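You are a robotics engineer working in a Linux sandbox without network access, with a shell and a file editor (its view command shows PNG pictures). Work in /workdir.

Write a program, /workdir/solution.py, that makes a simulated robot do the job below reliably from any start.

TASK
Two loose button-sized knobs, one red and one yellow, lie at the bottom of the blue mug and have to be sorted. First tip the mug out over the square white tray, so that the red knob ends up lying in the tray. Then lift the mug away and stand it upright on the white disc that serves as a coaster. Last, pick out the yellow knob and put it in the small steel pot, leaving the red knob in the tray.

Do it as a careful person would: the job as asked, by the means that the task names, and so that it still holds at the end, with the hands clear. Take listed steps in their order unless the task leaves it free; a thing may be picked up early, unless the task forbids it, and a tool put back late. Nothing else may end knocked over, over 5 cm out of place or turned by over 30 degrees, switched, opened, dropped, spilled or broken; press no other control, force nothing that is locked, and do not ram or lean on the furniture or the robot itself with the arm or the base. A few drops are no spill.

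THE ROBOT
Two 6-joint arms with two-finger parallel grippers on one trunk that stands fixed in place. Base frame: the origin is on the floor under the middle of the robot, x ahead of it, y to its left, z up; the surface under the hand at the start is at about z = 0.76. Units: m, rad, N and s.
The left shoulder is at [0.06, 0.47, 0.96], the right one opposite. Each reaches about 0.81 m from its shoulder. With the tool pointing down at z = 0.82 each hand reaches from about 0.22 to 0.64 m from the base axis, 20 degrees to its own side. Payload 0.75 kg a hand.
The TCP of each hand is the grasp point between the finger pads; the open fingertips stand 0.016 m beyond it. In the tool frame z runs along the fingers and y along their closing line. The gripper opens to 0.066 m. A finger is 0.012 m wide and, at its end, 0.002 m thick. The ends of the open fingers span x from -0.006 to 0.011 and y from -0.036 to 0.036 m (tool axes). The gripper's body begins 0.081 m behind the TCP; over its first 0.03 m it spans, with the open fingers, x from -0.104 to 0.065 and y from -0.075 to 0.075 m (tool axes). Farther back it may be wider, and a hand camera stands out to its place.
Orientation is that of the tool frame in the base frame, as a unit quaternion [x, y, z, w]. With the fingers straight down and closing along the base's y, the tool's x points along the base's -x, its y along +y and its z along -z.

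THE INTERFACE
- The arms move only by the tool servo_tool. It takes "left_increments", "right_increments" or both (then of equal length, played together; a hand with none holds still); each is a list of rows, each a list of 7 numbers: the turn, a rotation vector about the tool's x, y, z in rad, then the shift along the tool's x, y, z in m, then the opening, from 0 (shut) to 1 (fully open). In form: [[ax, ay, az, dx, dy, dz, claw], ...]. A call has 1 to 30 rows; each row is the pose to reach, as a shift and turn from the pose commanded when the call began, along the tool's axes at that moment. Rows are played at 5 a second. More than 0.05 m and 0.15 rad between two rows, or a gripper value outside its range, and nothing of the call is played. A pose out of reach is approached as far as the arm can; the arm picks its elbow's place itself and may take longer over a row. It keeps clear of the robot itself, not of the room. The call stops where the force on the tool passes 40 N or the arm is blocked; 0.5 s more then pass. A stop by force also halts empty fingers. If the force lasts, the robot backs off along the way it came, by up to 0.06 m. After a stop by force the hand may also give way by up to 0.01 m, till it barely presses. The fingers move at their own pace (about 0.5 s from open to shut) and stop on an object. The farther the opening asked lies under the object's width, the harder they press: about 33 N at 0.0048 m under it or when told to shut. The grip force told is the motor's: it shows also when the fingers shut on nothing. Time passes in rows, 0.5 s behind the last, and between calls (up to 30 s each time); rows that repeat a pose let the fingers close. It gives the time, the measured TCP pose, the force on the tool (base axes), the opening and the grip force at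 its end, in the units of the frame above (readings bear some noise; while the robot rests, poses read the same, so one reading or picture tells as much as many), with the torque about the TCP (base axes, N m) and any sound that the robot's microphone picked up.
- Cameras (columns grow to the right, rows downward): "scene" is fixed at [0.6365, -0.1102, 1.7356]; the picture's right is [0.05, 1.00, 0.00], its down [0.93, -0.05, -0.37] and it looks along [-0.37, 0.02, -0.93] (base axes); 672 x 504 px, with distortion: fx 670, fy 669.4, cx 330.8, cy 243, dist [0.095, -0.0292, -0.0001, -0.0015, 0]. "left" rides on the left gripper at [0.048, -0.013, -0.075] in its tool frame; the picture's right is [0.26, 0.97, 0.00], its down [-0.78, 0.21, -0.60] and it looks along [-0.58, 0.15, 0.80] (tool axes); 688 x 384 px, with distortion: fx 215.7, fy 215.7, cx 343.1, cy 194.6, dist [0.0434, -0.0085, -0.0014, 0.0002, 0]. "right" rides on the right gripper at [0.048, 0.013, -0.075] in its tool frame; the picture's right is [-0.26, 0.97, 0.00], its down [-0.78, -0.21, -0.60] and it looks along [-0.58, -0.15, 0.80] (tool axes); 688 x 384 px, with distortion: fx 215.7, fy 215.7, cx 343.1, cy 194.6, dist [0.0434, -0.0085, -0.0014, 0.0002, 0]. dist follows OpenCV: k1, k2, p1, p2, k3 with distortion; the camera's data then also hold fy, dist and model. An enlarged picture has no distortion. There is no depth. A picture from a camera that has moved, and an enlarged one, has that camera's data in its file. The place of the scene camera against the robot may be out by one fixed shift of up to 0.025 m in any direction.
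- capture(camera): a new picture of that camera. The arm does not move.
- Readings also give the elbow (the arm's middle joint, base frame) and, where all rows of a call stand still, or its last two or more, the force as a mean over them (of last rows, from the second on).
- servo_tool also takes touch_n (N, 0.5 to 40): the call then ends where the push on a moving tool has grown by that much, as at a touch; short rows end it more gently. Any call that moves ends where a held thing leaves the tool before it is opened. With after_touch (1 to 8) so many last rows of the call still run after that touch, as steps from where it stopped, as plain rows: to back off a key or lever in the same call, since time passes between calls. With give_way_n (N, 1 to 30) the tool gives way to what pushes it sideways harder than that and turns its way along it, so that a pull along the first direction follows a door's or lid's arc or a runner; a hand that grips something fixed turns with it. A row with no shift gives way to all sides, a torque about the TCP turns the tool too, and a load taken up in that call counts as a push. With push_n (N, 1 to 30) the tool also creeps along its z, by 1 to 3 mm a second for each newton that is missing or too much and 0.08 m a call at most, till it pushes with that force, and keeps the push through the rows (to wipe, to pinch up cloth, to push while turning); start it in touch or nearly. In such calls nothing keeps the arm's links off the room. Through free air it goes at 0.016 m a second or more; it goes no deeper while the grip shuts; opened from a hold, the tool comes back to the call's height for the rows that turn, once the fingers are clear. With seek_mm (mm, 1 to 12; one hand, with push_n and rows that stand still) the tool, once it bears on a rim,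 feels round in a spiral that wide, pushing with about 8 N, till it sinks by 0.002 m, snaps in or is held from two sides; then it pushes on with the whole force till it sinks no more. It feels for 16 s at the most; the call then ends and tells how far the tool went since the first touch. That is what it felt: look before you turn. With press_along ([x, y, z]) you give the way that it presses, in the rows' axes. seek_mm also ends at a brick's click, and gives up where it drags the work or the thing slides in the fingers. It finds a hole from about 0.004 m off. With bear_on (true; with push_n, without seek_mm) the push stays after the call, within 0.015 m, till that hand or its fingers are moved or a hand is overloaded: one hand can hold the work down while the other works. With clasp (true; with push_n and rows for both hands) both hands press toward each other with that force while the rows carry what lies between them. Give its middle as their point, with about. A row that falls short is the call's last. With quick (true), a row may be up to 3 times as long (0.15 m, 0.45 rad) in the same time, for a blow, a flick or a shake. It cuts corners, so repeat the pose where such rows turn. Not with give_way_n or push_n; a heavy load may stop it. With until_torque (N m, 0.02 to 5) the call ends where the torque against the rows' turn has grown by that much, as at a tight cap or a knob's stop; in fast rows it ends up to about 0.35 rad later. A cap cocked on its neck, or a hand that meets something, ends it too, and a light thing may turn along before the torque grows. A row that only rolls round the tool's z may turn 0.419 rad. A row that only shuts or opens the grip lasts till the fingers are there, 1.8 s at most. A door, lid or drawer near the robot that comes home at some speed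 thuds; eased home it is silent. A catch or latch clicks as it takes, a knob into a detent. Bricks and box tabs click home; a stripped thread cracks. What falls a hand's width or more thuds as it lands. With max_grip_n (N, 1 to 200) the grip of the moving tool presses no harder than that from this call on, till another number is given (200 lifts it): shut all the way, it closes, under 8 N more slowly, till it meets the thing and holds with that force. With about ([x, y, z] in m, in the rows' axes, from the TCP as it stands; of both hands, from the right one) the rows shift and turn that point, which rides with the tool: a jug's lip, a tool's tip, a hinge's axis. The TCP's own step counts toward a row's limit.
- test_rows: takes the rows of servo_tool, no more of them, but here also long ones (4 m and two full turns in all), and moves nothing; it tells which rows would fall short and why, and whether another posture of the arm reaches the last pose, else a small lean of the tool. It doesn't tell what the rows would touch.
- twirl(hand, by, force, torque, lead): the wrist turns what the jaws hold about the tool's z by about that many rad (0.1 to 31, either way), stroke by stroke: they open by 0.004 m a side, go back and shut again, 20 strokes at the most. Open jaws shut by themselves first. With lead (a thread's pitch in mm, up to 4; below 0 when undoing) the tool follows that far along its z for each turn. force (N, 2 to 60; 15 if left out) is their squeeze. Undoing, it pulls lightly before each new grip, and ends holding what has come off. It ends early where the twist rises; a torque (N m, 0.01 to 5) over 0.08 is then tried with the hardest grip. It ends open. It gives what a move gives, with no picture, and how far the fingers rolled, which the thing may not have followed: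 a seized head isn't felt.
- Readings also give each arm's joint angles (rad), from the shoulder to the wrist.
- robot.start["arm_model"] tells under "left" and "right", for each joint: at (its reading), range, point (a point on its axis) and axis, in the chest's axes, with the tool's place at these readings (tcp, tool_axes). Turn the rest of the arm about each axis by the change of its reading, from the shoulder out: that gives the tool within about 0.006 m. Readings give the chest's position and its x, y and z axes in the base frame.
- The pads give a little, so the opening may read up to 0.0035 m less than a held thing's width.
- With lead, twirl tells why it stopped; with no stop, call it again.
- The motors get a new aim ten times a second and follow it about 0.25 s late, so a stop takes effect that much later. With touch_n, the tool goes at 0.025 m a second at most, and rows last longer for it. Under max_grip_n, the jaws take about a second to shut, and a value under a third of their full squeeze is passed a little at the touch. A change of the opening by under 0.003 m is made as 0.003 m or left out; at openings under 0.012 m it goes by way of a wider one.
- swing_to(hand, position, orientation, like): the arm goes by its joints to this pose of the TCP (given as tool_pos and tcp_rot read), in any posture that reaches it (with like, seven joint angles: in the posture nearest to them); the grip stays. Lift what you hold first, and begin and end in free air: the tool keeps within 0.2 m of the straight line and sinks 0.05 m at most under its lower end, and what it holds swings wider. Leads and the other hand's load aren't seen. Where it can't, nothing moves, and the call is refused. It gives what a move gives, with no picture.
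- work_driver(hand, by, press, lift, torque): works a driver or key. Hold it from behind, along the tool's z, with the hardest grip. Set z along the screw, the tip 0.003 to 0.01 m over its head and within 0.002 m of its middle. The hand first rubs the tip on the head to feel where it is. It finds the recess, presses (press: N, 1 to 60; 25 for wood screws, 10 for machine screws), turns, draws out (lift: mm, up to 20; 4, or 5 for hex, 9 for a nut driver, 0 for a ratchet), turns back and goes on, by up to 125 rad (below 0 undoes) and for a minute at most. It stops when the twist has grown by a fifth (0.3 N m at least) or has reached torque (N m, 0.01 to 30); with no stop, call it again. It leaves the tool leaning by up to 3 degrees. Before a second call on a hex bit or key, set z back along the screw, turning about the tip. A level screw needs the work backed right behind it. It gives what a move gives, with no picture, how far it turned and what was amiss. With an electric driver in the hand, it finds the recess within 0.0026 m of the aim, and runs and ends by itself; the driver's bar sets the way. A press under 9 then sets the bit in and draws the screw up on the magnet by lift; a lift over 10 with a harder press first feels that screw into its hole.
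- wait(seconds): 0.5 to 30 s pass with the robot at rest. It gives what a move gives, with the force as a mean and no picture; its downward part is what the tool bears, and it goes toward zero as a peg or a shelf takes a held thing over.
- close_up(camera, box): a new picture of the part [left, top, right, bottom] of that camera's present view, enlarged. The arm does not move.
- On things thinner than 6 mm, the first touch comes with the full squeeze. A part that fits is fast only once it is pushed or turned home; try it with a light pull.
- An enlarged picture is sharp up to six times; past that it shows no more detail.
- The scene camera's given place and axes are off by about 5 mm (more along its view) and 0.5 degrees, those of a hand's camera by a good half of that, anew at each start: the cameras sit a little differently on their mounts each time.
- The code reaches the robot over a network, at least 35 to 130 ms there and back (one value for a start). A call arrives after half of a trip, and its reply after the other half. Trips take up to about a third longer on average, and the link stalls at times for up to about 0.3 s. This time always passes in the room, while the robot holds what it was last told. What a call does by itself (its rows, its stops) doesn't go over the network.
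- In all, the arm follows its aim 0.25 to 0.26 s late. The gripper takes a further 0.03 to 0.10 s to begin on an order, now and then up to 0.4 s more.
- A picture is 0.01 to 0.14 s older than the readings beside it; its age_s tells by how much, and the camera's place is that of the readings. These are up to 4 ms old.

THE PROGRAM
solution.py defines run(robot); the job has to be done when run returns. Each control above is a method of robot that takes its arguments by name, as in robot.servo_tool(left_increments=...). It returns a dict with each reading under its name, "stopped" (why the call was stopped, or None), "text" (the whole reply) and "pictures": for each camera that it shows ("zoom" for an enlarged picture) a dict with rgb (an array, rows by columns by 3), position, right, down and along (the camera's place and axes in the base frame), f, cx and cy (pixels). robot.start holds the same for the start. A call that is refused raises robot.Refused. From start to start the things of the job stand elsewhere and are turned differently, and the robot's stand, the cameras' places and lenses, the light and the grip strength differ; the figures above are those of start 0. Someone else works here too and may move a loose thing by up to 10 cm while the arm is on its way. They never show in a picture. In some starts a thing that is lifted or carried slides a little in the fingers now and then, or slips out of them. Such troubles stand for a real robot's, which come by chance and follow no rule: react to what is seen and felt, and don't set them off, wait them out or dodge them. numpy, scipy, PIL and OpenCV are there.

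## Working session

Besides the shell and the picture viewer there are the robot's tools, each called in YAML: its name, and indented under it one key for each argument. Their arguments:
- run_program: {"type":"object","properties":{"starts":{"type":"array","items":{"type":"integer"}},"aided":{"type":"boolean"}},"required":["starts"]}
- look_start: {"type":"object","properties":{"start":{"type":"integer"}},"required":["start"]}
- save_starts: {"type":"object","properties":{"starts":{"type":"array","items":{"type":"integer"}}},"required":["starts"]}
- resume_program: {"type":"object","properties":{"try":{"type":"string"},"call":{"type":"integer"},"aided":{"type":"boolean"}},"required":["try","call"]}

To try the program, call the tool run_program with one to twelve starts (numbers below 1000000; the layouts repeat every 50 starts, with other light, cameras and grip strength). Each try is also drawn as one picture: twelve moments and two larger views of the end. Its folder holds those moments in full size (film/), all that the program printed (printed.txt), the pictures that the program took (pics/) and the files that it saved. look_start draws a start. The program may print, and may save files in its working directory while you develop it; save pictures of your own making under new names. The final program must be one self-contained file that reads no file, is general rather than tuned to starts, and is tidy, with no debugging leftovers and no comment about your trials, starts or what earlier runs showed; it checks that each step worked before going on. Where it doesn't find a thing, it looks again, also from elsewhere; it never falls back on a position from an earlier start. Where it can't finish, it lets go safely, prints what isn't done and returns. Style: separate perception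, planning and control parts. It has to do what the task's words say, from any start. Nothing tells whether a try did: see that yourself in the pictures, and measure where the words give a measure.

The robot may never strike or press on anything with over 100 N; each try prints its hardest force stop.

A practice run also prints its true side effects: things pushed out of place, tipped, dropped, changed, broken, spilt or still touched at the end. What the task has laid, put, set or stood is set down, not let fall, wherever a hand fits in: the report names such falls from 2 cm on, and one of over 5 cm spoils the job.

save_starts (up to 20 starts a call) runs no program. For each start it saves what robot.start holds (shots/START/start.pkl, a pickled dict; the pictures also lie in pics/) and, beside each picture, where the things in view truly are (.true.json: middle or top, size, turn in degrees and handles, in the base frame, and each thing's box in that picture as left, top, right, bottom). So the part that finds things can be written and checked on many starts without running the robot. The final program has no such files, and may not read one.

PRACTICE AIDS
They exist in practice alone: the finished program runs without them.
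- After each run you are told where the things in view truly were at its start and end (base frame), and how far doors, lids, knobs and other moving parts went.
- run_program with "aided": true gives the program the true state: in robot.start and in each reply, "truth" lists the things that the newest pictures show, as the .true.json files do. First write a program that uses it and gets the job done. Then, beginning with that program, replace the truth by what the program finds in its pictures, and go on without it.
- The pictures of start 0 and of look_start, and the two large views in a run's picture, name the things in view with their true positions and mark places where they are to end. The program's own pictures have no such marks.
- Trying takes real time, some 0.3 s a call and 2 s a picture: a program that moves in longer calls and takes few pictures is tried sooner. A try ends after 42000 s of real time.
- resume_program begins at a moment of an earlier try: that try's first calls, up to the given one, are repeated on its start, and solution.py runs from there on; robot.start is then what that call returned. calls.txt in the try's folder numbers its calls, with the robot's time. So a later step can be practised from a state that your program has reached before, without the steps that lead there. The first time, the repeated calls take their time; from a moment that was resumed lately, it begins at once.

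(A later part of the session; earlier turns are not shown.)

```bash
cd /workdir; sed -n 1,420p dev/src/b_view.py
```

```text
# ======================================================================================
# Perception: pictures, outlines of the things, and a filter that also calibrates the arms
# ======================================================================================

# Kinds of edge. Three are named after what lies on their inner side. RIM is a thin bright line, and
# GLINT such a line in places and a step of either sense in others. The tray's wall shows two steps
# from light to dark: a soft one at its FOOT, and a sharp but often weaker one at its TOP.
LIGHT, BLUE, DARK, RIM, GLINT, FOOT, TOP = range(7)
# Cross-sections of a finger: place along the tool's z, half width, thickness.
FINGER = [(0.016, 0.005, 0.002), (-0.01, 0.011, 0.010), (-0.036, 0.019, 0.019),
          (-0.047, 0.026, 0.026), (-0.072, 0.026, 0.026), (-0.081, 0.026, 0.042)]

EDGE_NOISE = 1.5

Reading = namedtuple("Reading", "side joints tool width")
# `odds` is the share of such points at which an edge has to show.
Outline = namedtuple("Outline", "points tangents kinds odds")


def finger_corners(width, sign, sections, margin=0.0):
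    return np.array([[x, sign * (width / 2 + y), z + margin] for z, half, thick in sections
                     for x in (-half - margin, half + margin) for y in (-margin, thick + margin)])


class View:
    """One picture, freed of distortion. `reading` is that of the arm that carries the camera."""

    def __init__(self, picture, reading=None):
        self.reading = reading
        self.focal = np.array([picture["f"], picture.get("fy", picture["f"])])
        self.centre = np.array([picture["cx"], picture["cy"]])
        axes = np.c_[picture["right"], picture["down"], picture["along"]]
        self.camera = pose(Rotation.from_matrix(axes).as_matrix(), picture["position"])
        rgb = picture["rgb"]
        self.size = np.array(rgb.shape[1::-1])
        self.clear = np.ones(rgb.shape[:2], np.uint8)
        if "dist" in picture:
            lens = np.array([[self.focal[0], 0, self.centre[0]], [0, self.focal[1], self.centre[1]], [0, 0, 1]])
            maps = cv2.initUndistortRectifyMap(lens, np.array(picture["dist"]), None, lens, rgb.shape[1::-1], cv2.CV_32FC1)
            rgb = cv2.remap(rgb, *maps, cv2.INTER_CUBIC, borderMode=cv2.BORDER_REPLICATE)
            self.clear = cv2.remap(self.clear, *maps, cv2.INTER_NEAREST)
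        self.rgb = cv2.GaussianBlur(rgb.astype(np.float32), (0, 0), 0.7)
        light = self.rgb.mean(axis=2) / 255
        around = cv2.blur(light, (41, 41)) + 0.15
        blue = (self.rgb[..., 2] - self.rgb[..., 0]) / 255 / np.sqrt(around) / 2 - 0.4 * (light - 0.5).clip(0)
        logarithm = np.log(self.rgb / 255 + 0.1)
        self.channels = {LIGHT: light, FOOT: light, TOP: light, BLUE: blue, GLINT: light / np.sqrt(around),
                         DARK: -logarithm[..., 2] / 4, RIM: logarithm[..., 0] / 2}
        if reading is not None:
            for sign in (1, -1):
                for sections in (FINGER[:3], FINGER[3:5]):
                    self.hide(apply(reading.tool, finger_corners(reading.width, sign, sections, 0.0035)), self.camera)

    def project(self, points, camera):
        local = (points - camera[:3, 3]) @ camera[:3, :3]
        return local[..., :2] / np.maximum(local[..., 2:], 1e-3) * self.focal + self.centre

    def covered(self, points, camera):
        """A mask of what the convex body round these points covers."""
        mask = np.zeros_like(self.clear)
        depths = (points - camera[:3, 3]) @ camera[:3, 2] - 0.005
        ahead = depths > 0
        if ahead.any():
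            shares = depths[ahead, None] / (depths[ahead, None] - depths[~ahead])
            cuts = points[ahead, None] + shares[..., None] * (points[~ahead] - points[ahead, None])
            corners = self.project(np.vstack([points[ahead], cuts.reshape(-1, 3)]), camera)
            cv2.fillConvexPoly(mask, cv2.convexHull(corners.round().astype(np.int32)), 1)
        return mask

    def hide(self, points, camera):
        """Leave a body out of all searches."""
        self.clear &= 1 - self.covered(points, camera)

    @staticmethod
    def sample(image, pixels):
        grid = np.clip(pixels, -1e4, 1e4).astype(np.float32).reshape(len(pixels), -1, 2)
        smooth = cv2.INTER_NEAREST if image.dtype == np.uint8 else cv2.INTER_LINEAR
        return cv2.remap(image, grid[..., 0], grid[..., 1], smooth).reshape(pixels.shape[:-1] + image.shape[2:])

    def normals(self, points, tangents, camera):
        """The pixels of outline points and the outward normals there."""
        pixels = self.project(points, camera)
        along = unit(self.project(points + 1e-4 * tangents, camera) - pixels)
        return pixels, along[..., ::-1] * [-1, 1]

    def edges(self, outline, camera, reach):
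        """Search across an outline for its edges: their pixels, normals, which were found, which could be seen."""
        pixels, normals = self.normals(outline.points, outline.tangents, camera)
        span = int(np.clip(0.006 * self.focal[0] / np.linalg.norm(outline.points - camera[:3, 3], axis=1).min(), 4, 24))
        steps = np.arange(-2 * reach - 2 * span, 2 * reach + 2 * span + 1) / 2
        probes = pixels[:, None] + steps[:, None] * normals[:, None]
        sideways = (normals[:, ::-1] * [1, -1])[:, None]
        profile, free = np.zeros(probes.shape[:2]), np.zeros(probes.shape[:2], bool)
        for kind in np.unique(outline.kinds):
            rows = outline.kinds == kind
            profile[rows] = np.mean([self.sample(self.channels[kind], probes[rows] + k * sideways[rows])
                                     for k in (-1.5, 0, 1.5)], axis=0)
            free[rows] = self.sample(self.clear, probes[rows]) > 0

        def moved(table, by):
            return table[:, 2 * span + by:len(steps) - 2 * span + by]

        kinds, step = outline.kinds[:, None], moved(profile, -2) - moved(profile, 2)
        ridge = (moved(profile, -1) + moved(profile, 1) - moved(profile, -span) - moved(profile, span)) / 2
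        ridge -= 0.3 * np.abs(moved(profile, -span) - moved(profile, span))
        half = max(2, round(0.4 * span))
        rise = moved(profile, 2 - half) - np.max([moved(profile, -by) for by in range(2 + half, 2 * span)], axis=0)
        rim = (rise.clip(0) + (moved(profile, half - 2) - moved(profile, half + 2)).clip(0)) / 1.5
        strength = np.select([kinds == RIM, kinds == GLINT], [rim, np.maximum(2 * ridge, np.abs(step))], step)
        strength *= moved(free, -span) & moved(free, span)
        # A white thing's border leads from bright to dark, unlike the shadings within it.
        contrast = moved(profile, -2) / (np.abs(np.minimum(moved(profile, 2), moved(profile, 4))) + 0.08)
        # The top of a wall that faces the camera has the foot at a known distance inside it.
        wall = ((pixels - self.project(wall_foot(outline.points, outline.tangents), camera)) * normals).sum(axis=1)[:, None]
        within = self.sample(self.channels[FOOT], probes - (wall * normals)[:, None])
        paired = np.where(wall > 3, (moved(within, -4) - moved(within, 4)).clip(0) + 0.02, 1)
        offsets = steps[2 * span:-2 * span]
        weight = np.select([kinds == LIGHT, kinds == TOP], [contrast, contrast * paired], 1) * np.exp(-0.5 * (offsets / reach) ** 2)
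        chosen = (strength * weight).argmax(axis=1)
        peak = (strength * (np.abs(np.arange(len(offsets)) - chosen[:, None]) <= 3)).argmax(axis=1).clip(1, len(offsets) - 2)
        before, top, after = (strength[np.arange(len(peak)), peak + k] for k in (-1, 0, 1))
        offset = offsets[peak] + 0.5 * np.clip(0.5 * (before - after) / np.minimum(before - 2 * top + after, -1e-6), -1, 1)
        visible = free[:, len(steps) // 2 - span - 2] & free[:, len(steps) // 2 + span + 2] & (outline.kinds != FOOT)
        return pixels + offset[:, None] * normals, normals, visible & (top > 0.025) & (before > 0) & (after > 0), visible


def edge(points, tangents, kind, odds=0.7):
    """An outline of one kind. Seen from the camera, outlines run anticlockwise."""
    return Outline(points, np.broadcast_to(tangents, points.shape), np.full(len(points), kind), np.full(len(points), odds))


def joined(outlines):
    return Outline(*(np.concatenate(parts) for parts in zip(*outlines)))


def placed(outline, p):
    return outline._replace(points=apply(p, outline.points), tangents=outline.tangents @ p[:3, :3].T)


def only(outline, chosen):
    return Outline(*(part[chosen] for part in outline))


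def flanks(eye, radius, heights, kind):
    """The two straight sides of a standing cylinder as seen from the eye."""
    distance = np.hypot(*eye[:2])
    if distance < radius + 0.2 * abs(eye[2]) or distance < 1.3 * radius:
        return []
    spread = np.arccos(radius / distance)
    return [edge(radius * heading(bearing(eye) + s * spread) + heights[:, None] * Z, s * Z, kind) for s in (1, -1)]


def behind_cylinder(points, eye, radius, height):
    """Which points a standing cylinder hides, or shows itself behind."""
    ray = points - eye
    a, b = (ray[:, :2] ** 2).sum(axis=1) + 1e-12, ray[:, :2] @ eye[:2]
    square = b ** 2 - a * (eye[:2] @ eye[:2] - radius ** 2)
    root = np.sqrt(np.maximum(square, 0))
    levels = eye[2] + ray[:, 2] * np.array([(-b - root) / a, (-b + root) / a])
    return (square > 0) & (levels.min(axis=0) < height) & (levels.max(axis=0) > 0)


def wall_foot(points, tangents):
    """Where the tray's floor begins under points of its rim."""
    return points + 0.007 * np.cross(Z, tangents) - 0.025 * Z


def tray_outline(eye):
    parts = []
    for outward in (X, Y, -X, -Y):
        tangent = np.cross(Z, outward)
        top = (TRAY_HALF + 0.0005) * outward + np.linspace(-0.104, 0.104, 18)[:, None] * tangent + (TRAY_HEIGHT - 0.0017) * Z
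        parts.append(edge(top, tangent, TOP))
        if eye @ outward < TRAY_HALF - 0.2 * eye[2]:
            parts.append(edge(wall_foot(top[1::2], tangent), tangent, FOOT))
    return joined(parts)


def disc_outline(eye):
    return edge(*ring(DISC_RADIUS - 0.0013, DISC_HEIGHT, 32), LIGHT)


def pot_outline(eye):
    """The rim, and what shows of the floor: that is bright, unless it mirrors an arm."""
    floor = edge(*ring(POT_RADIUS - 0.0037, POT_FLOOR, 24), LIGHT, 0.3)
    at_rim = floor.points + (eye - floor.points) * (POT_HEIGHT - POT_FLOOR) / (eye[2] - POT_FLOOR)
    rim = edge(*ring(POT_RADIUS - 0.0002, POT_HEIGHT, 36 if np.linalg.norm(eye) > 0.28 else 60), GLINT)
    return joined([rim, only(floor, np.hypot(*at_rim[:, :2].T) < POT_RADIUS - 0.004)])


def mug_body_outline(eye):
    foot = edge(*ring(MUG_RADIUS - 0.0016, 0.002, 24), BLUE)
    faces = (unit(foot.points * [1, 1, 0]) * unit((eye - foot.points) * [1, 1, 0])).sum(axis=1) > 0.3
    return joined([*flanks(eye, MUG_RADIUS - 0.0007, np.linspace(0.01, 0.085, 8), BLUE), mug_mouth_outline(36), only(foot, faces)])


def mug_mouth_outline(count=48):
    """All that shows of the body on a white ground, which its glaze mirrors and its rim merges with."""
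    return edge(*ring(MUG_RADIUS - 0.0015, MUG_HEIGHT - 0.0008, count), RIM)


def fallen_mug_outline(eye):
    """The border of the blue side, and the rest of whichever end shows."""
    parts = flanks(eye, MUG_RADIUS - 0.0007, np.linspace(0.008, 0.087, 12), BLUE)
    for height, outward in ((0.002, -1), (MUG_HEIGHT - 0.001, 1)):
        points, tangents = ring(MUG_RADIUS - 0.001, height, 36)
        sight = unit(eye - points)
        facing = (sight * np.cross(tangents, Z)).sum(axis=1)
        parts += [only(edge(points, -outward * tangents, BLUE), facing > 0.15),
                  only(edge(points, outward * tangents, GLINT, 0.3), (facing <= 0.15) & (outward * sight[:, 2] > 0.3))]
    return joined(parts)


def fallen_attitudes():
    """Ways for the mug to lie or lean on a floor at the origin, short of telling its ends apart."""
    for tilt, count, span in ((0.55, 12, 2 * np.pi), (1.15, 20, 2 * np.pi), (np.pi / 2, 12, np.pi)):
        for direction in np.arange(count) * span / count:
            axes = turn(Z * direction) @ turn(Y * tilt)
            yield pose(axes, (MUG_RADIUS * np.sin(tilt) + TRAY_FLOOR) * Z - MUG_HEIGHT / 2 * axes[:, 2] * [1, 1, 0])


def handle_outline(eye):
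    """Both sides of the handle's tube, where the mug's body is not in line with them."""
    middle, tangents = (HANDLE[1:] + HANDLE[:-1]) / 2, unit(np.diff(HANDLE, axis=0))
    middle, tangents = np.vstack([middle, HANDLE[1:-1]]), np.vstack([tangents, unit(HANDLE[2:] - HANDLE[:-2])])
    across = unit(np.cross(tangents, eye - middle))
    half = np.hypot(0.0065 * across[:, 1], 0.0045 * np.hypot(across[:, 0], across[:, 2]))[:, None]
    sides = joined(edge(middle + s * half * across, s * tangents, BLUE, 0.3) for s in (1, -1))
    return only(sides, ~behind_cylinder(sides.points, eye, MUG_RADIUS + 0.002, MUG_HEIGHT + 0.002))


OUTLINES = {"tray": tray_outline, "disc": disc_outline, "mug": mug_body_outline, "pot": pot_outline}
RADII = {"tray": TRAY_HALF, "disc": DISC_RADIUS, "pot": POT_RADIUS, "mug": MUG_RADIUS}
# The part of the table that the arms can work on: x, then y.
WORKSPACE = ((0.18, 0.54), (-0.54, 0.54))


def match(view, pixels, normals, kinds, slack):
    """How well each of many placings of an outline fits the picture, if it may be off by `slack` pixels."""
    across = np.broadcast_to(normals * np.maximum(slack, 2.0), pixels.shape)
    scores = np.zeros(pixels.shape[:2])
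    for kind in np.unique(kinds):
        at, step = pixels[:, kinds == kind], across[:, kinds == kind]
        values = np.array([view.sample(view.channels[kind], at + s * step) for s in (-1, -1 / 3, 1 / 3, 1)])
        inner, outer = values[[0, 0, 1, 2]], values[[3, 1, 2, 3]]
        if kind in (LIGHT, FOOT, TOP):
            score = np.log((inner + 0.08) / (outer + 0.08)).clip(-0.6, 0.6) / 0.6 * (inner / 0.45).clip(0, 1)
        elif kind == BLUE:
            score = ((inner - outer) / 0.12).clip(-1, 1) * ((inner + 0.03) / 0.07).clip(0, 1)
        elif kind == DARK:
            score = ((inner - outer) / 0.2).clip(-1, 1)
        elif kind == RIM:
            score = ((values[1:3].max(axis=0) - values[[0, 3]].mean(axis=0)) / 0.12).clip(-1, 1)[None]
        else:
            # An edge of either sense counts, but clutter, which changes along the outline too, does not.
            beside = [view.sample(view.channels[kind], at + s * step[..., ::-1] * [1, -1]) for s in (-1, 1)]
            score = ((np.abs(inner - outer) - np.abs(beside[0] - beside[1])) / 0.08).clip(-1, 1)
        shows = view.sample(view.clear, at - step) * view.sample(view.clear, at + step)
        scores[:, kinds == kind] = shows * (score[0] + 2 * score.max(axis=0)) / 3
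    return scores.sum(axis=1)


def match_shifted(view, camera, outline, shifts, slack):
    """The same for an outline in space at many shifts, with the slack in metres."""
    points = outline.points + shifts[:, None]
    distance = np.linalg.norm(points.mean(axis=1) - camera[:3, 3], axis=1)[:, None, None]
    return match(view, *view.normals(points, outline.tangents, camera), outline.kinds, slack * view.focal[0] / distance)


def candidates(view, camera, shape, attitudes, area, step):
    """The likeliest poses, best first, of a thing that may be in any of these attitudes anywhere in an area of the table."""
    cell = min(0.14, 20 * step)
    axis = np.arange(-cell / 2, cell / 2, step)
    shifts = np.array([(x, y, 0) for x in axis for y in axis])
    middles = [np.linspace(low + cell / 2, high - cell / 2, int(np.ceil((high - low) / cell))) for low, high in area]
    found = []
    for x, y, attitude in itertools.product(*middles, attitudes):
        place = shifted(attitude, [x, y, TABLE])
        outline = placed(shape(apply(inverse(place), camera[:3, 3])), place)
        scores = match_shifted(view, camera, outline, shifts, step) / len(outline.points)
        found.append((scores.max(), shifted(place, shifts[scores.argmax()])))
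    best = []
    for score, place in sorted(found, key=lambda item: -item[0]):
        if score > 0.15 and len(best) < 5 and all(np.linalg.norm((place - other)[:3, 3]) > 0.03 for other in best):
            best.append(place)
    return best


def handle_turn(view, camera, mug):
    """How far the mug has to be turned about its axis for its handle to fit the picture, and how well that then fits."""
    angles, scores = np.arange(-60, 60) * np.pi / 60, []
    for angle in angles:
        place = mug @ pose(turn(Z * angle))
        outline = placed(handle_outline(apply(inverse(place), camera[:3, 3])), place)
        scores.append(match_shifted(view, camera, outline, np.zeros((1, 3)), 0.004)[0] if len(outline.points) else 0)
    return angles[np.argmax(scores)], max(scores)


def blueness(view, camera, mug):
    """How blue the side of a mug in this pose is, point by point, where it shows."""
    points = np.vstack([ring(MUG_RADIUS, height, 24)[0] for height in np.linspace(0.03, 0.085, 4)])
    facing = (unit(apply(inverse(mug), camera[:3, 3]) - points) * unit(points * [1, 1, 0])).sum(axis=1)
    pixels = view.project(apply(mug, points), camera)[:, None]
    return view.sample(view.channels[BLUE], pixels)[(view.sample(view.clear, pixels) > 0) & (facing[:, None] > 0.3)]


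def mouth_score(view, camera, mug):
    """What speaks for a fallen mug's mouth being at this end: the handle's shape, and shadings that the flat foot lacks."""
    mouth = apply(mug, ring(MUG_RADIUS - 0.01, MUG_HEIGHT, 24)[0])
    shades = np.log(view.rgb[(view.covered(mouth, camera) & view.clear) > 0].mean(axis=1) + 10)
    shows = len(shades) > 100 and unit(camera[:3, 3] - mouth.mean(axis=0)) @ mug[:3, 2] > 0.2
    return handle_turn(view, camera, mug)[1] / 6 + (np.clip((shades.std() - 0.18) / 0.08, -1.2, 1.2) if shows else 0) + 3 * mug[2, 2] ** 3


def slopes_of(function, state, free):
    """The derivatives of a function that depends on the entries `free` alone."""
    values = function(state)
    slopes = np.zeros((len(values), len(state)))
    for index in free:
        slopes[:, index] = (function(state + 1e-6 * (np.arange(len(state)) == index)) - values) / 1e-6
    return slopes


def trace(view, shape, viewpoint, guess, prior, covariance, free, swell=0.0003):
    """Fit a state to the edges in a picture, robustly and under a Gaussian prior; None if it isn't borne out.

    `viewpoint(state)` is the camera's pose in a thing's frame and `shape(eye)` the thing's outline there.
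    Only the entries `free` move it. The thing may look larger or smaller than it is by about `swell`.
    """
    state, prior = np.r_[guess, 0], np.r_[prior, 0]
    information = block_diag(np.linalg.inv(covariance), swell ** -2)
    for share in np.linspace(0, 1, 5):
        camera = viewpoint(state[:-1])
        outline = shape(camera[:3, 3])
        if len(outline.points) < 16:
            return None
        scale = view.focal[0] / np.linalg.norm(outline.points - camera[:3, 3], axis=1).mean()
        reach = round(max(7, 0.012 * scale) ** (1 - share) * max(3, 0.003 * scale) ** share)
        pixels, normals, found, visible = view.edges(outline, camera, reach)
        if found.sum() < 16:
            return None

        def errors(trial):
            return ((view.project(outline.points, viewpoint(trial[:-1])) - pixels) * normals).sum(axis=1)[found] + scale * trial[-1]

        for _ in range(3):
            misses, slopes = errors(state), slopes_of(errors, state, [*free, len(state) - 1])
            weighted = slopes / (1 + (1.5 * misses / reach) ** 2)[:, None] ** 2 / EDGE_NOISE ** 2
            total = information + weighted.T @ slopes
            state = state - np.linalg.solve(total, weighted.T @ misses + information @ (state - prior))
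    agreeing, change = (np.abs(errors(state)) < 0.45 * reach).sum(), state - prior
    if agreeing < max(16, outline.odds[visible].sum()) or change @ information @ change > 30:
        return None
    return state[:-1], np.linalg.inv(total)[:-1, :-1]


def held_mug(view, camera, grip):
    """How the mug sits in the fingers now: the tool's pose in its frame, or None. The camera is in the tool's frame."""
    def viewpoint(twist):
        return grip @ inverse(nudged(np.eye(4), twist)) @ camera

    outline = mug_mouth_outline(90)
    twists = [np.array([0, 0, twist, 0, 0, slide]) for twist in np.arange(-8, 9) * 0.045 for slide in np.arange(-5, 11) * 0.002]
    pixels, normals = zip(*(view.normals(outline.points, outline.tangents, viewpoint(twist)) for twist in twists))
    scores = match(view, np.array(pixels), np.array(normals), outline.kinds, 9)
    spreads = np.array([0.01, 0.012, 0.2, 0.002, 0.0015, 0.01])
    for best in np.argsort(-scores)[:4]:
        result = trace(view, lambda eye: outline, viewpoint, twists[best], np.zeros(6), np.diag(spreads ** 2), range(6))
        if result:
            return viewpoint(result[0]) @ inverse(camera)
    return None


# How a knob can rest on a floor: cap up, cap down, or on its side.
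STANCES = ([pose(None, 0.008 * Z), pose(turn(X * np.pi), 0.009 * Z)]
           + [pose(turn(Z * yaw) @ turn(Y * 1.69), 0.0092 * Z) for yaw in np.arange(24) * np.pi / 12])

# Somewhere that knobs may lie: spots on its floor, the border through which they are seen, and bodies that may hide them.
Area = namedtuple("Area", "spots border screens")


class Knob:
    """A knob's pose. `yellowness` is the yellow area seen on it less the red, in square millimetres."""

    def __init__(self, place, yellowness):
        self.place, self.yellowness = place, yellowness

    @property
    def centre(self):
        return self.place[:3, 3]

    @property
    def points(self):
        return apply(self.place, KNOB_POINTS)


def silhouette(view, camera, points, count=32):
    """Evenly spaced pixels round the convex body of these points, and the outward normals there."""
    hull = cv2.convexHull(view.project(points, camera).astype(np.float32))[:, 0]
    hull = np.vstack([hull, hull[:1]])
    lengths = np.r_[0, np.cumsum(np.linalg.norm(np.diff(hull, axis=0), axis=1))]
    pixels = np.array([np.interp(np.arange(count) / count * lengths[-1], lengths, values) for values in hull.T]).T
    return pixels, unit(np.roll(pixels, -1, axis=0) - np.roll(pixels, 1, axis=0))[:, ::-1] * [1, -1]


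def fit_knob(view, camera, spot):
    """The pose of a knob near a spot on a floor that fits the picture best, and how well, from 0 to 1."""
    scale = view.focal[0] / np.linalg.norm(spot - camera[:3, 3])
    for step, slack in ((0.0015, 0.0025), (0.0005, 0.0012)):
        shifts = np.array([(x, y, 0) for x in range(-4, 5) for y in range(-4, 5)]) * step
        moves = view.project(spot + shifts, camera) - view.project(spot, camera)
        scores = []
        for stance in STANCES:
            pixels, normals = silhouette(view, camera, apply(stance, KNOB_POINTS) + spot)
            scores.append(match(view, pixels + moves[:, None], normals, np.full(len(pixels), DARK), slack * scale) / len(pixels))
        stance, shift = np.unravel_index(np.argmax(scores), np.shape(scores))
        spot = spot + shifts[shift]
    return shifted(STANCES[stance], spot), np.max(scores)
```

```bash
cd /workdir; sed -n 421,770p dev/src/b_view.py
```

```text
def yellowness(view, camera, points):
    """The yellow area less the red within the convex body of these points, in square millimetres."""
    white = np.percentile(view.rgb[view.clear > 0], 90, axis=0)
    red, green, blue = (view.rgb[(view.covered(points, camera) & view.clear) > 0] / white).T
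    vivid = (red - blue > 0.08) & (red > 1.8 * blue)
    hue = (green - blue)[vivid] / (red - blue)[vivid]
    pixel = (1000 * np.linalg.norm(points.mean(axis=0) - camera[:3, 3]) / view.focal[0]) ** 2
    return pixel * ((hue > 0.45).sum() - (hue < 0.25).sum())


def find_knobs(view, camera, area):
    """The knobs that a picture shows in an area, two at the most."""
    view.clear &= view.covered(area.border, camera)
    for body in area.screens:
        view.hide(body, camera)
    girth = edge(*ring(KNOB_RADIUS, KNOB_HEIGHT / 2, 20), DARK)
    scores, knobs = match_shifted(view, camera, girth, area.spots, 0.005) / len(girth.points), []
    for _ in range(5):
        if len(knobs) == 2 or scores.max() < 0.2:
            break
        spot = area.spots[scores.argmax()]
        scores[np.linalg.norm(area.spots - spot, axis=1) < 0.012] = 0
        place, score = fit_knob(view, camera, spot)
        if score > 0.42 and all(np.linalg.norm(place[:3, 3] - knob.centre) > 0.014 for knob in knobs):
            knobs.append(Knob(place, yellowness(view, camera, apply(place, 1.1 * KNOB_POINTS))))
    return knobs


class World:
    """A Kalman filter over the things' places and over what the arms and cameras misread.

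    A thing has x, y and yaw. A fallen mug also has a `lean`: a level rotation vector, and its foot's height.
    Each arm has joint offsets, a shift of its foot, a misplacement of its camera, and a `drift`:
    the rest of its error, which holds only near the posture in which it was seen.
    """

    DRIFT = np.r_[np.full(3, 0.006), np.full(3, 0.002)]
    UNKNOWN = np.array([0.05, 0.05, 0.5])
    LEAN = np.array([0.2, 0.2, 0.01])

    def __init__(self):
        spreads = {"scene": np.r_[np.full(3, 0.01), np.full(3, 0.015)], **{name: self.UNKNOWN for name in OUTLINES}}
        spreads["lean"] = self.LEAN
        for side in SHOULDER:
            spreads[side, "joints"] = np.array([0.02, 0.015, 0.015, 0.05, 0.035, 0.05])
            spreads[side, "foot"] = np.full(3, 0.003)
            spreads[side, "mount"] = np.r_[np.full(3, 0.005), np.full(3, 0.0015)]
            spreads[side, "drift"] = self.DRIFT
        ends = np.cumsum([len(s) for s in spreads.values()])
        self.slots = {key: np.arange(end - len(s), end) for (key, s), end in zip(spreads.items(), ends)}
        self.state = np.zeros(ends[-1])
        self.covariance = np.diag(np.concatenate(list(spreads.values())) ** 2)
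        self.known = set()
        # The cameras that have seen each thing at its present place.
        self.witnesses = {name: set() for name in OUTLINES}
        self.handle_known = False
        # Whether the mug may have fallen over, and the evidence that its ends have then been told apart rightly.
        self.mug_handled, self.mouth_evidence = False, 0.0
        # The knobs that lie in the open, in the tray or on the table.
        self.knobs = []
        # From where to where in x the table is known to be there and free of devices.
        self.free_span = [np.inf, -np.inf]
        self.seen_from = {side: np.zeros(6) for side in SHOULDER}

    # ---- what the estimate says ----

    def thing(self, name, state=None):
        state = self.state if state is None else state
        x, y, yaw = state[self.slots[name]]
        if name == "mug" and self.mug_fallen:
            *lean, height = state[self.slots["lean"]]
            return pose(turn([*lean, 0]) @ turn(Z * yaw), [x, y, height])
        return upright([x, y, self.level([x, y]) if name == "mug" else TABLE], yaw)

    @property
    def mug_fallen(self):
        return bool(self.state[self.slots["lean"]].any())

    def place(self, name):
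        return self.thing(name)[:3, 3]

    def in_tray(self, point):
        x, y, yaw = self.state[self.slots["tray"]]
        offset = (point[0] - x + 1j * (point[1] - y)) * np.exp(-1j * yaw)
        return "tray" in self.known and max(abs(offset.real), abs(offset.imag)) < TRAY_HALF

    def on_disc(self, point):
        return "disc" in self.known and np.hypot(*(point[:2] - self.state[self.slots["disc"][:2]])) < DISC_RADIUS

    def level(self, point):
        """The height of the surface under a point."""
        return TABLE + TRAY_FLOOR * self.in_tray(point) + DISC_HEIGHT * self.on_disc(point)

    def inside(self, name):
        """The area within the tray, the pot or the mug."""
        axis = np.arange(-0.108, 0.109, 0.003)
        grid = np.array([(x, y, 0) for x in axis for y in axis])
        if name == "tray":
            spots = grid + TRAY_FLOOR * Z
            border = np.array([(x, y, TRAY_HEIGHT) for x in (-0.117, 0.117) for y in (-0.117, 0.117)])
        else:
            floor, top = (POT_FLOOR, POT_HEIGHT) if name == "pot" else (MUG_FLOOR, MUG_HEIGHT)
            spots, border = grid[np.hypot(*grid[:, :2].T) < RADII[name] - 0.011] + floor * Z, ring(RADII[name] - 0.003, top, 24)[0]
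        return Area(apply(self.thing(name), spots), apply(self.thing(name), border), self.screens() if name == "tray" else [])

    def screens(self):
        """Points round the mug and round the pot."""
        return [apply(self.thing(name), body) for name, body in (("mug", MUG_POINTS), ("pot", POT_POINTS)) if name in self.known]

    def on_table(self, middle, half):
        """A square area of the bare table."""
        axis = np.arange(-half, half, 0.003)
        spots = np.array([(middle[0] + x, middle[1] + y, TABLE) for x in axis for y in axis])
        bare = np.abs(apply(inverse(self.thing("tray")), spots)[:, :2]).max(axis=1) > TRAY_HALF + 0.007
        for name in self.known & {"mug", "pot"}:
            bare &= np.hypot(*(spots - self.place(name))[:, :2].T) > RADII[name] + 0.007
        corners = np.array([(x, y, 0) for x in (-1, 1) for y in (-1, 1)]) * (half + 0.02)
        return Area(spots[bare & (spots[:, 0] < self.free_span[1])], corners + [*middle[:2], TABLE], self.screens())

    def around(self, knob):
        """The area close round a knob."""
        area = self.inside("tray") if self.in_tray(knob.centre) else self.on_table(knob.centre, 0.04)
        return area._replace(spots=area.spots[np.linalg.norm(area.spots - knob.centre, axis=1) < 0.04])

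    def drift_share(self, side, joints):
        return np.exp(-(np.linalg.norm(joints - self.seen_from[side]) / 1.0) ** 2)

    def true_tool(self, side, joints, state=None):
        state = self.state if state is None else state
        tool = shifted(tool_at(side, joints + state[self.slots[side, "joints"]]), state[self.slots[side, "foot"]])
        return nudged(tool, self.drift_share(side, joints) * state[self.slots[side, "drift"]])

    def joints_for(self, side, tool, near):
        """The joint readings, nearest to `near`, at which the tool truly has this pose; None if out of reach."""
        offsets = self.state[self.slots[side, "joints"]]
        joints = near
        for _ in range(2):
            drift = self.drift_share(side, joints) * self.state[self.slots[side, "drift"]]
            options = postures(side, shifted(nudged(tool, -drift), -self.state[self.slots[side, "foot"]]))
            if not options:
                return None
            joints = min((near + wrap(q - offsets - near) for q in options), key=lambda q: np.abs(q - near).sum())
        return joints

    def camera(self, view, state=None):
        state = self.state if state is None else state
        if view.reading is None:
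            return nudged(view.camera, state[self.slots["scene"]])
        return self.true_tool(*view.reading[:2], state) @ self.mount(view, state)

    def mount(self, view, state=None):
        """A hand camera's pose in its tool's frame."""
        state = self.state if state is None else state
        return nudged(inverse(view.reading.tool) @ view.camera, state[self.slots[view.reading.side, "mount"]])

    # ---- changing the estimate ----

    def reset(self, slots, values, spreads):
        self.state[slots] = values
        self.covariance[slots, :] = self.covariance[:, slots] = 0
        self.covariance[slots, slots] = np.square(spreads)

    def assume(self, name, place, spread=UNKNOWN):
        """Put a thing in a pose, forgetting all that was known of it."""
        lean = unit(np.cross(Z, place[:3, 2])) * np.arccos(min(1.0, place[2, 2]))
        self.reset(self.slots[name], [*place[:2, 3], bearing(turn(-lean) @ place[:3, 0])], spread)
        if name == "mug":
            self.reset(self.slots["lean"], [*lean[:2], place[2, 3]] if np.linalg.norm(lean) > 0.1 else 0, self.LEAN)
        self.known.add(name)
        self.witnesses[name] = set()

    def widen_free_span(self):
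        """Where things stand, the table is free."""
        for name in self.known:
            x = apply(self.thing(name), OUTLINES[name](Z).points)[:, 0]
            self.free_span = [min(self.free_span[0], x.min()), max(self.free_span[1], x.max() + 0.005)]

    def age(self, view):
        """Let the drift fade with the change of posture, and allow that the things have crept."""
        for name in self.known:
            self.covariance[self.slots[name], self.slots[name]] += np.square([0.001, 0.001, 0.008])
        if view.reading is not None:
            side, joints = view.reading[:2]
            slots, share = self.slots[side, "drift"], self.drift_share(side, joints)
            self.state[slots] *= share
            self.covariance[slots, :] *= share
            self.covariance[:, slots] *= share
            self.covariance[slots, slots] += (1.02 - share ** 2) * self.DRIFT ** 2
            self.seen_from[side] = joints

    def outline(self, name, eye, state):
        """A thing's outline for an eye in its own frame, without what the mug or the pot hides of it."""
        place = self.thing(name, state)
        if name == "mug" and self.mug_fallen:
            return fallen_mug_outline(eye)
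        outline = mug_mouth_outline() if name == "mug" and place[2, 3] > TABLE else OUTLINES[name](eye)
        if name == "mug" and self.handle_known:
            outline = joined([outline, handle_outline(eye)])
        shows = np.ones(len(outline.points), bool)
        for other, height in (("mug", MUG_HEIGHT), ("pot", POT_HEIGHT)):
            if other != name and other in self.known:
                foot = self.thing(other, state)[:3, 3]
                points, origin = apply(place, outline.points) - foot, apply(place, eye) - foot
                farther = np.hypot(*(points - origin)[:, :2].T) > np.hypot(*origin[:2]) - RADII[other]
                shows &= ~(farther & behind_cylinder(points, origin, RADII[other] + 0.004, height + 0.004))
        return only(outline, shows)

    def involved(self, view, names):
        """The entries of the state that bear on where these things show in a view."""
        keys = ["scene"] if view.reading is None else [(view.reading.side, k) for k in ("joints", "foot", "mount", "drift")]
        return np.concatenate([self.slots[key] for key in keys + list(names) + ["lean"] * ("mug" in names and self.mug_fallen)])

    def align(self, view, names):
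        """A first guess of the state, by trying out the three ways in which the picture is least certain."""
        camera, parts = self.camera(view), {}
        for name in names:
            outline = self.outline(name, apply(inverse(self.thing(name)), camera[:3, 3]), self.state)
            pixels = view.project(apply(self.thing(name), outline.points), camera)
            parts[name] = only(outline, (np.abs(pixels - view.centre) < 0.55 * view.size).all(axis=1))
        if sum(len(part.points) for part in parts.values()) < 16:
            return self.state
        whole = joined(placed(part, self.thing(name)) for name, part in parts.items())

        def shown(state):
            return view.project(np.vstack([apply(self.thing(n, state), p.points) for n, p in parts.items()]), self.camera(view, state)).ravel()

        root = np.linalg.cholesky(self.covariance)
        ways, sizes, mixes = np.linalg.svd(slopes_of(shown, self.state, self.involved(view, names)) @ root, full_matrices=False)
        spreads = sizes[:3] / np.sqrt(len(whole.points))
        slack = max(4.0, 0.3 * np.prod(spreads) ** (1 / 3))
        grid = np.array(list(itertools.product(*(np.arange(-n, n + 1) * slack / s for s in spreads for n in [int(3.3 * s / slack)]))))
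        pixels, normals = view.normals(whole.points, whole.tangents, camera)
        placings = pixels + (grid * sizes[:3] @ ways[:, :3].T).reshape(len(grid), -1, 2)
        scores = match(view, placings, normals, whole.kinds, slack) - 0.3 * (grid ** 2).sum(axis=1)
        return self.state + root @ (grid[scores.argmax()] @ mixes[:3])

    def fit(self, view, name, state):
        """Fit a thing to a picture, from a guess of the state. Keeps the result, and says so, if it is borne out."""
        result = trace(view, lambda eye: self.outline(name, eye, state),
                       lambda trial: inverse(self.thing(name, trial)) @ self.camera(view, trial),
                       state, self.state, self.covariance, self.involved(view, [name]), 0.001 if name == "disc" else 0.0003)
        if result and name == "mug":
            blue = blueness(view, self.camera(view, result[0]), self.thing(name, result[0])) > 0.02
            if blue.sum() < max(0.7 * len(blue) - 4, 20 * self.mug_fallen):
                return False
        if result:
            self.state, self.covariance = result
            self.witnesses[name].add(view.reading and view.reading.side)
        return bool(result)

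    def plausible(self, name, place):
        """Whether a thing can stand there: only the mug may stand on the tray or the disc."""
        others = [other for other in self.known - {name} if {name, other} not in ({"mug", "tray"}, {"mug", "disc"})]
        return all(np.hypot(*(place[:2] - self.place(other)[:2])) > 0.75 * (RADII[name] + RADII[other]) for other in others)

    def search(self, view, name):
        """Look for a thing round about where it stood or, if that isn't sure, all over the table."""
        nearby = self.place(name)[:2, None] + [-0.14, 0.14]
        area = nearby if name in self.known and len(self.witnesses[name]) > 1 else WORKSPACE
        if name == "pot" and "disc" in self.known:
            # The disc's edge would pass for the pot's rim.
            view = copy.deepcopy(view)
            view.hide(apply(self.thing("disc"), ring(DISC_RADIUS + 0.005, 0, 24)[0]), self.camera(view))
        attitudes = [pose(turn(Z * yaw)) for yaw in np.arange(12 if name == "tray" else 1) * np.pi / 24]
        places = candidates(view, self.camera(view), OUTLINES[name], attitudes, area, {"tray": 0.01, "disc": 0.005}.get(name, 0.003))
        if name == "mug" and self.mug_handled:
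            places += candidates(view, self.camera(view), fallen_mug_outline, fallen_attitudes(), nearby, 0.006)
        for place in places:
            if self.plausible(name, place[:3, 3]):
                trial = copy.deepcopy(self)
                trial.assume(name, place)
                if name == "mug":
                    trial.handle_known, trial.mouth_evidence = False, 0.0
                if trial.fit(view, name, trial.state):
                    trial.knobs = self.knobs
                    vars(self).update(vars(trial))
                    return True
        return False

    def find_handle(self, view):
        """Turn the mug to where its handle shows."""
        angle, score = handle_turn(view, self.camera(view), self.thing("mug"))
        slot = self.slots["mug"][2:]
        if score > 4 and not (self.handle_known and abs(angle) < 0.15):
            self.reset(slot, self.state[slot] + angle, 0.1)
            self.handle_known = True
            self.fit(view, "mug", self.state)
        return score > 4

    def find_mouth(self, view):
        """Turn a fallen mug end for end if the pictures speak for that; tells whether its ends are known."""
        camera, mug = self.camera(view), self.thing("mug")
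        other = mug @ pose(turn(X * np.pi), MUG_HEIGHT * Z)
        self.mouth_evidence += mouth_score(view, camera, mug) - mouth_score(view, camera, other)
        if self.mouth_evidence < 0:
            self.mouth_evidence *= -1
            self.assume("mug", other)
            self.fit(view, "mug", self.state)
        self.find_handle(view)
        return self.mouth_evidence > 1

    def note_knobs(self, found):
        """Take in the knobs that a picture shows; returns those that they are taken for."""
        noted = []
        for new in found:
            old = min(self.knobs, key=lambda knob: np.linalg.norm(knob.centre - new.centre), default=None)
            if old is None or old in noted or np.linalg.norm(old.centre - new.centre) > 0.014:
                self.knobs.append(new)
                noted.append(new)
            else:
                old.place, old.yellowness = new.place, old.yellowness + new.yellowness
                noted.append(old)
        return noted

    def in_view(self, view, name):
        camera, place = self.camera(view), self.thing(name)
        points = apply(place, OUTLINES[name](apply(inverse(place), camera[:3, 3])).points)
        return view.sample(view.clear, view.project(points, camera)[:, None]).mean() > 0.5

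    def recognise(self, view):
        """Fit the known things one by one, beginning with the one that lets most of them fit. Returns their names."""
        names = [name for name in OUTLINES if name in self.known]
        guess, best, most = self.align(view, names), self, set()
        for first in names:
            trial = copy.deepcopy(self)
            if trial.fit(view, first, guess):
                seen = {first}
                for name in 2 * names:
                    if name not in seen and trial.fit(view, name, trial.align(view, [name])):
                        seen.add(name)
                if len(seen) > len(most):
                    best, most = trial, seen
                if not any(trial.in_view(view, name) for name in self.known - seen):
                    break
        self.state, self.covariance, self.witnesses = best.state, best.covariance, best.witnesses
        return most

    def observe(self, view, wanted=()):
        """Update from a picture; the `wanted` things are searched for if they aren't where they were.

        Returns the names of what was seen, and "turn" if it showed which way the mug is turned.
        """
        self.age(view)
        seen = self.recognise(view)
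        seen.update(name for name in OUTLINES if name in set(wanted) - seen and self.search(view, name))
        if "mug" in seen and (self.find_mouth(view) if self.mug_fallen else self.find_handle(view)):
            seen.add("turn")
        return seen
```

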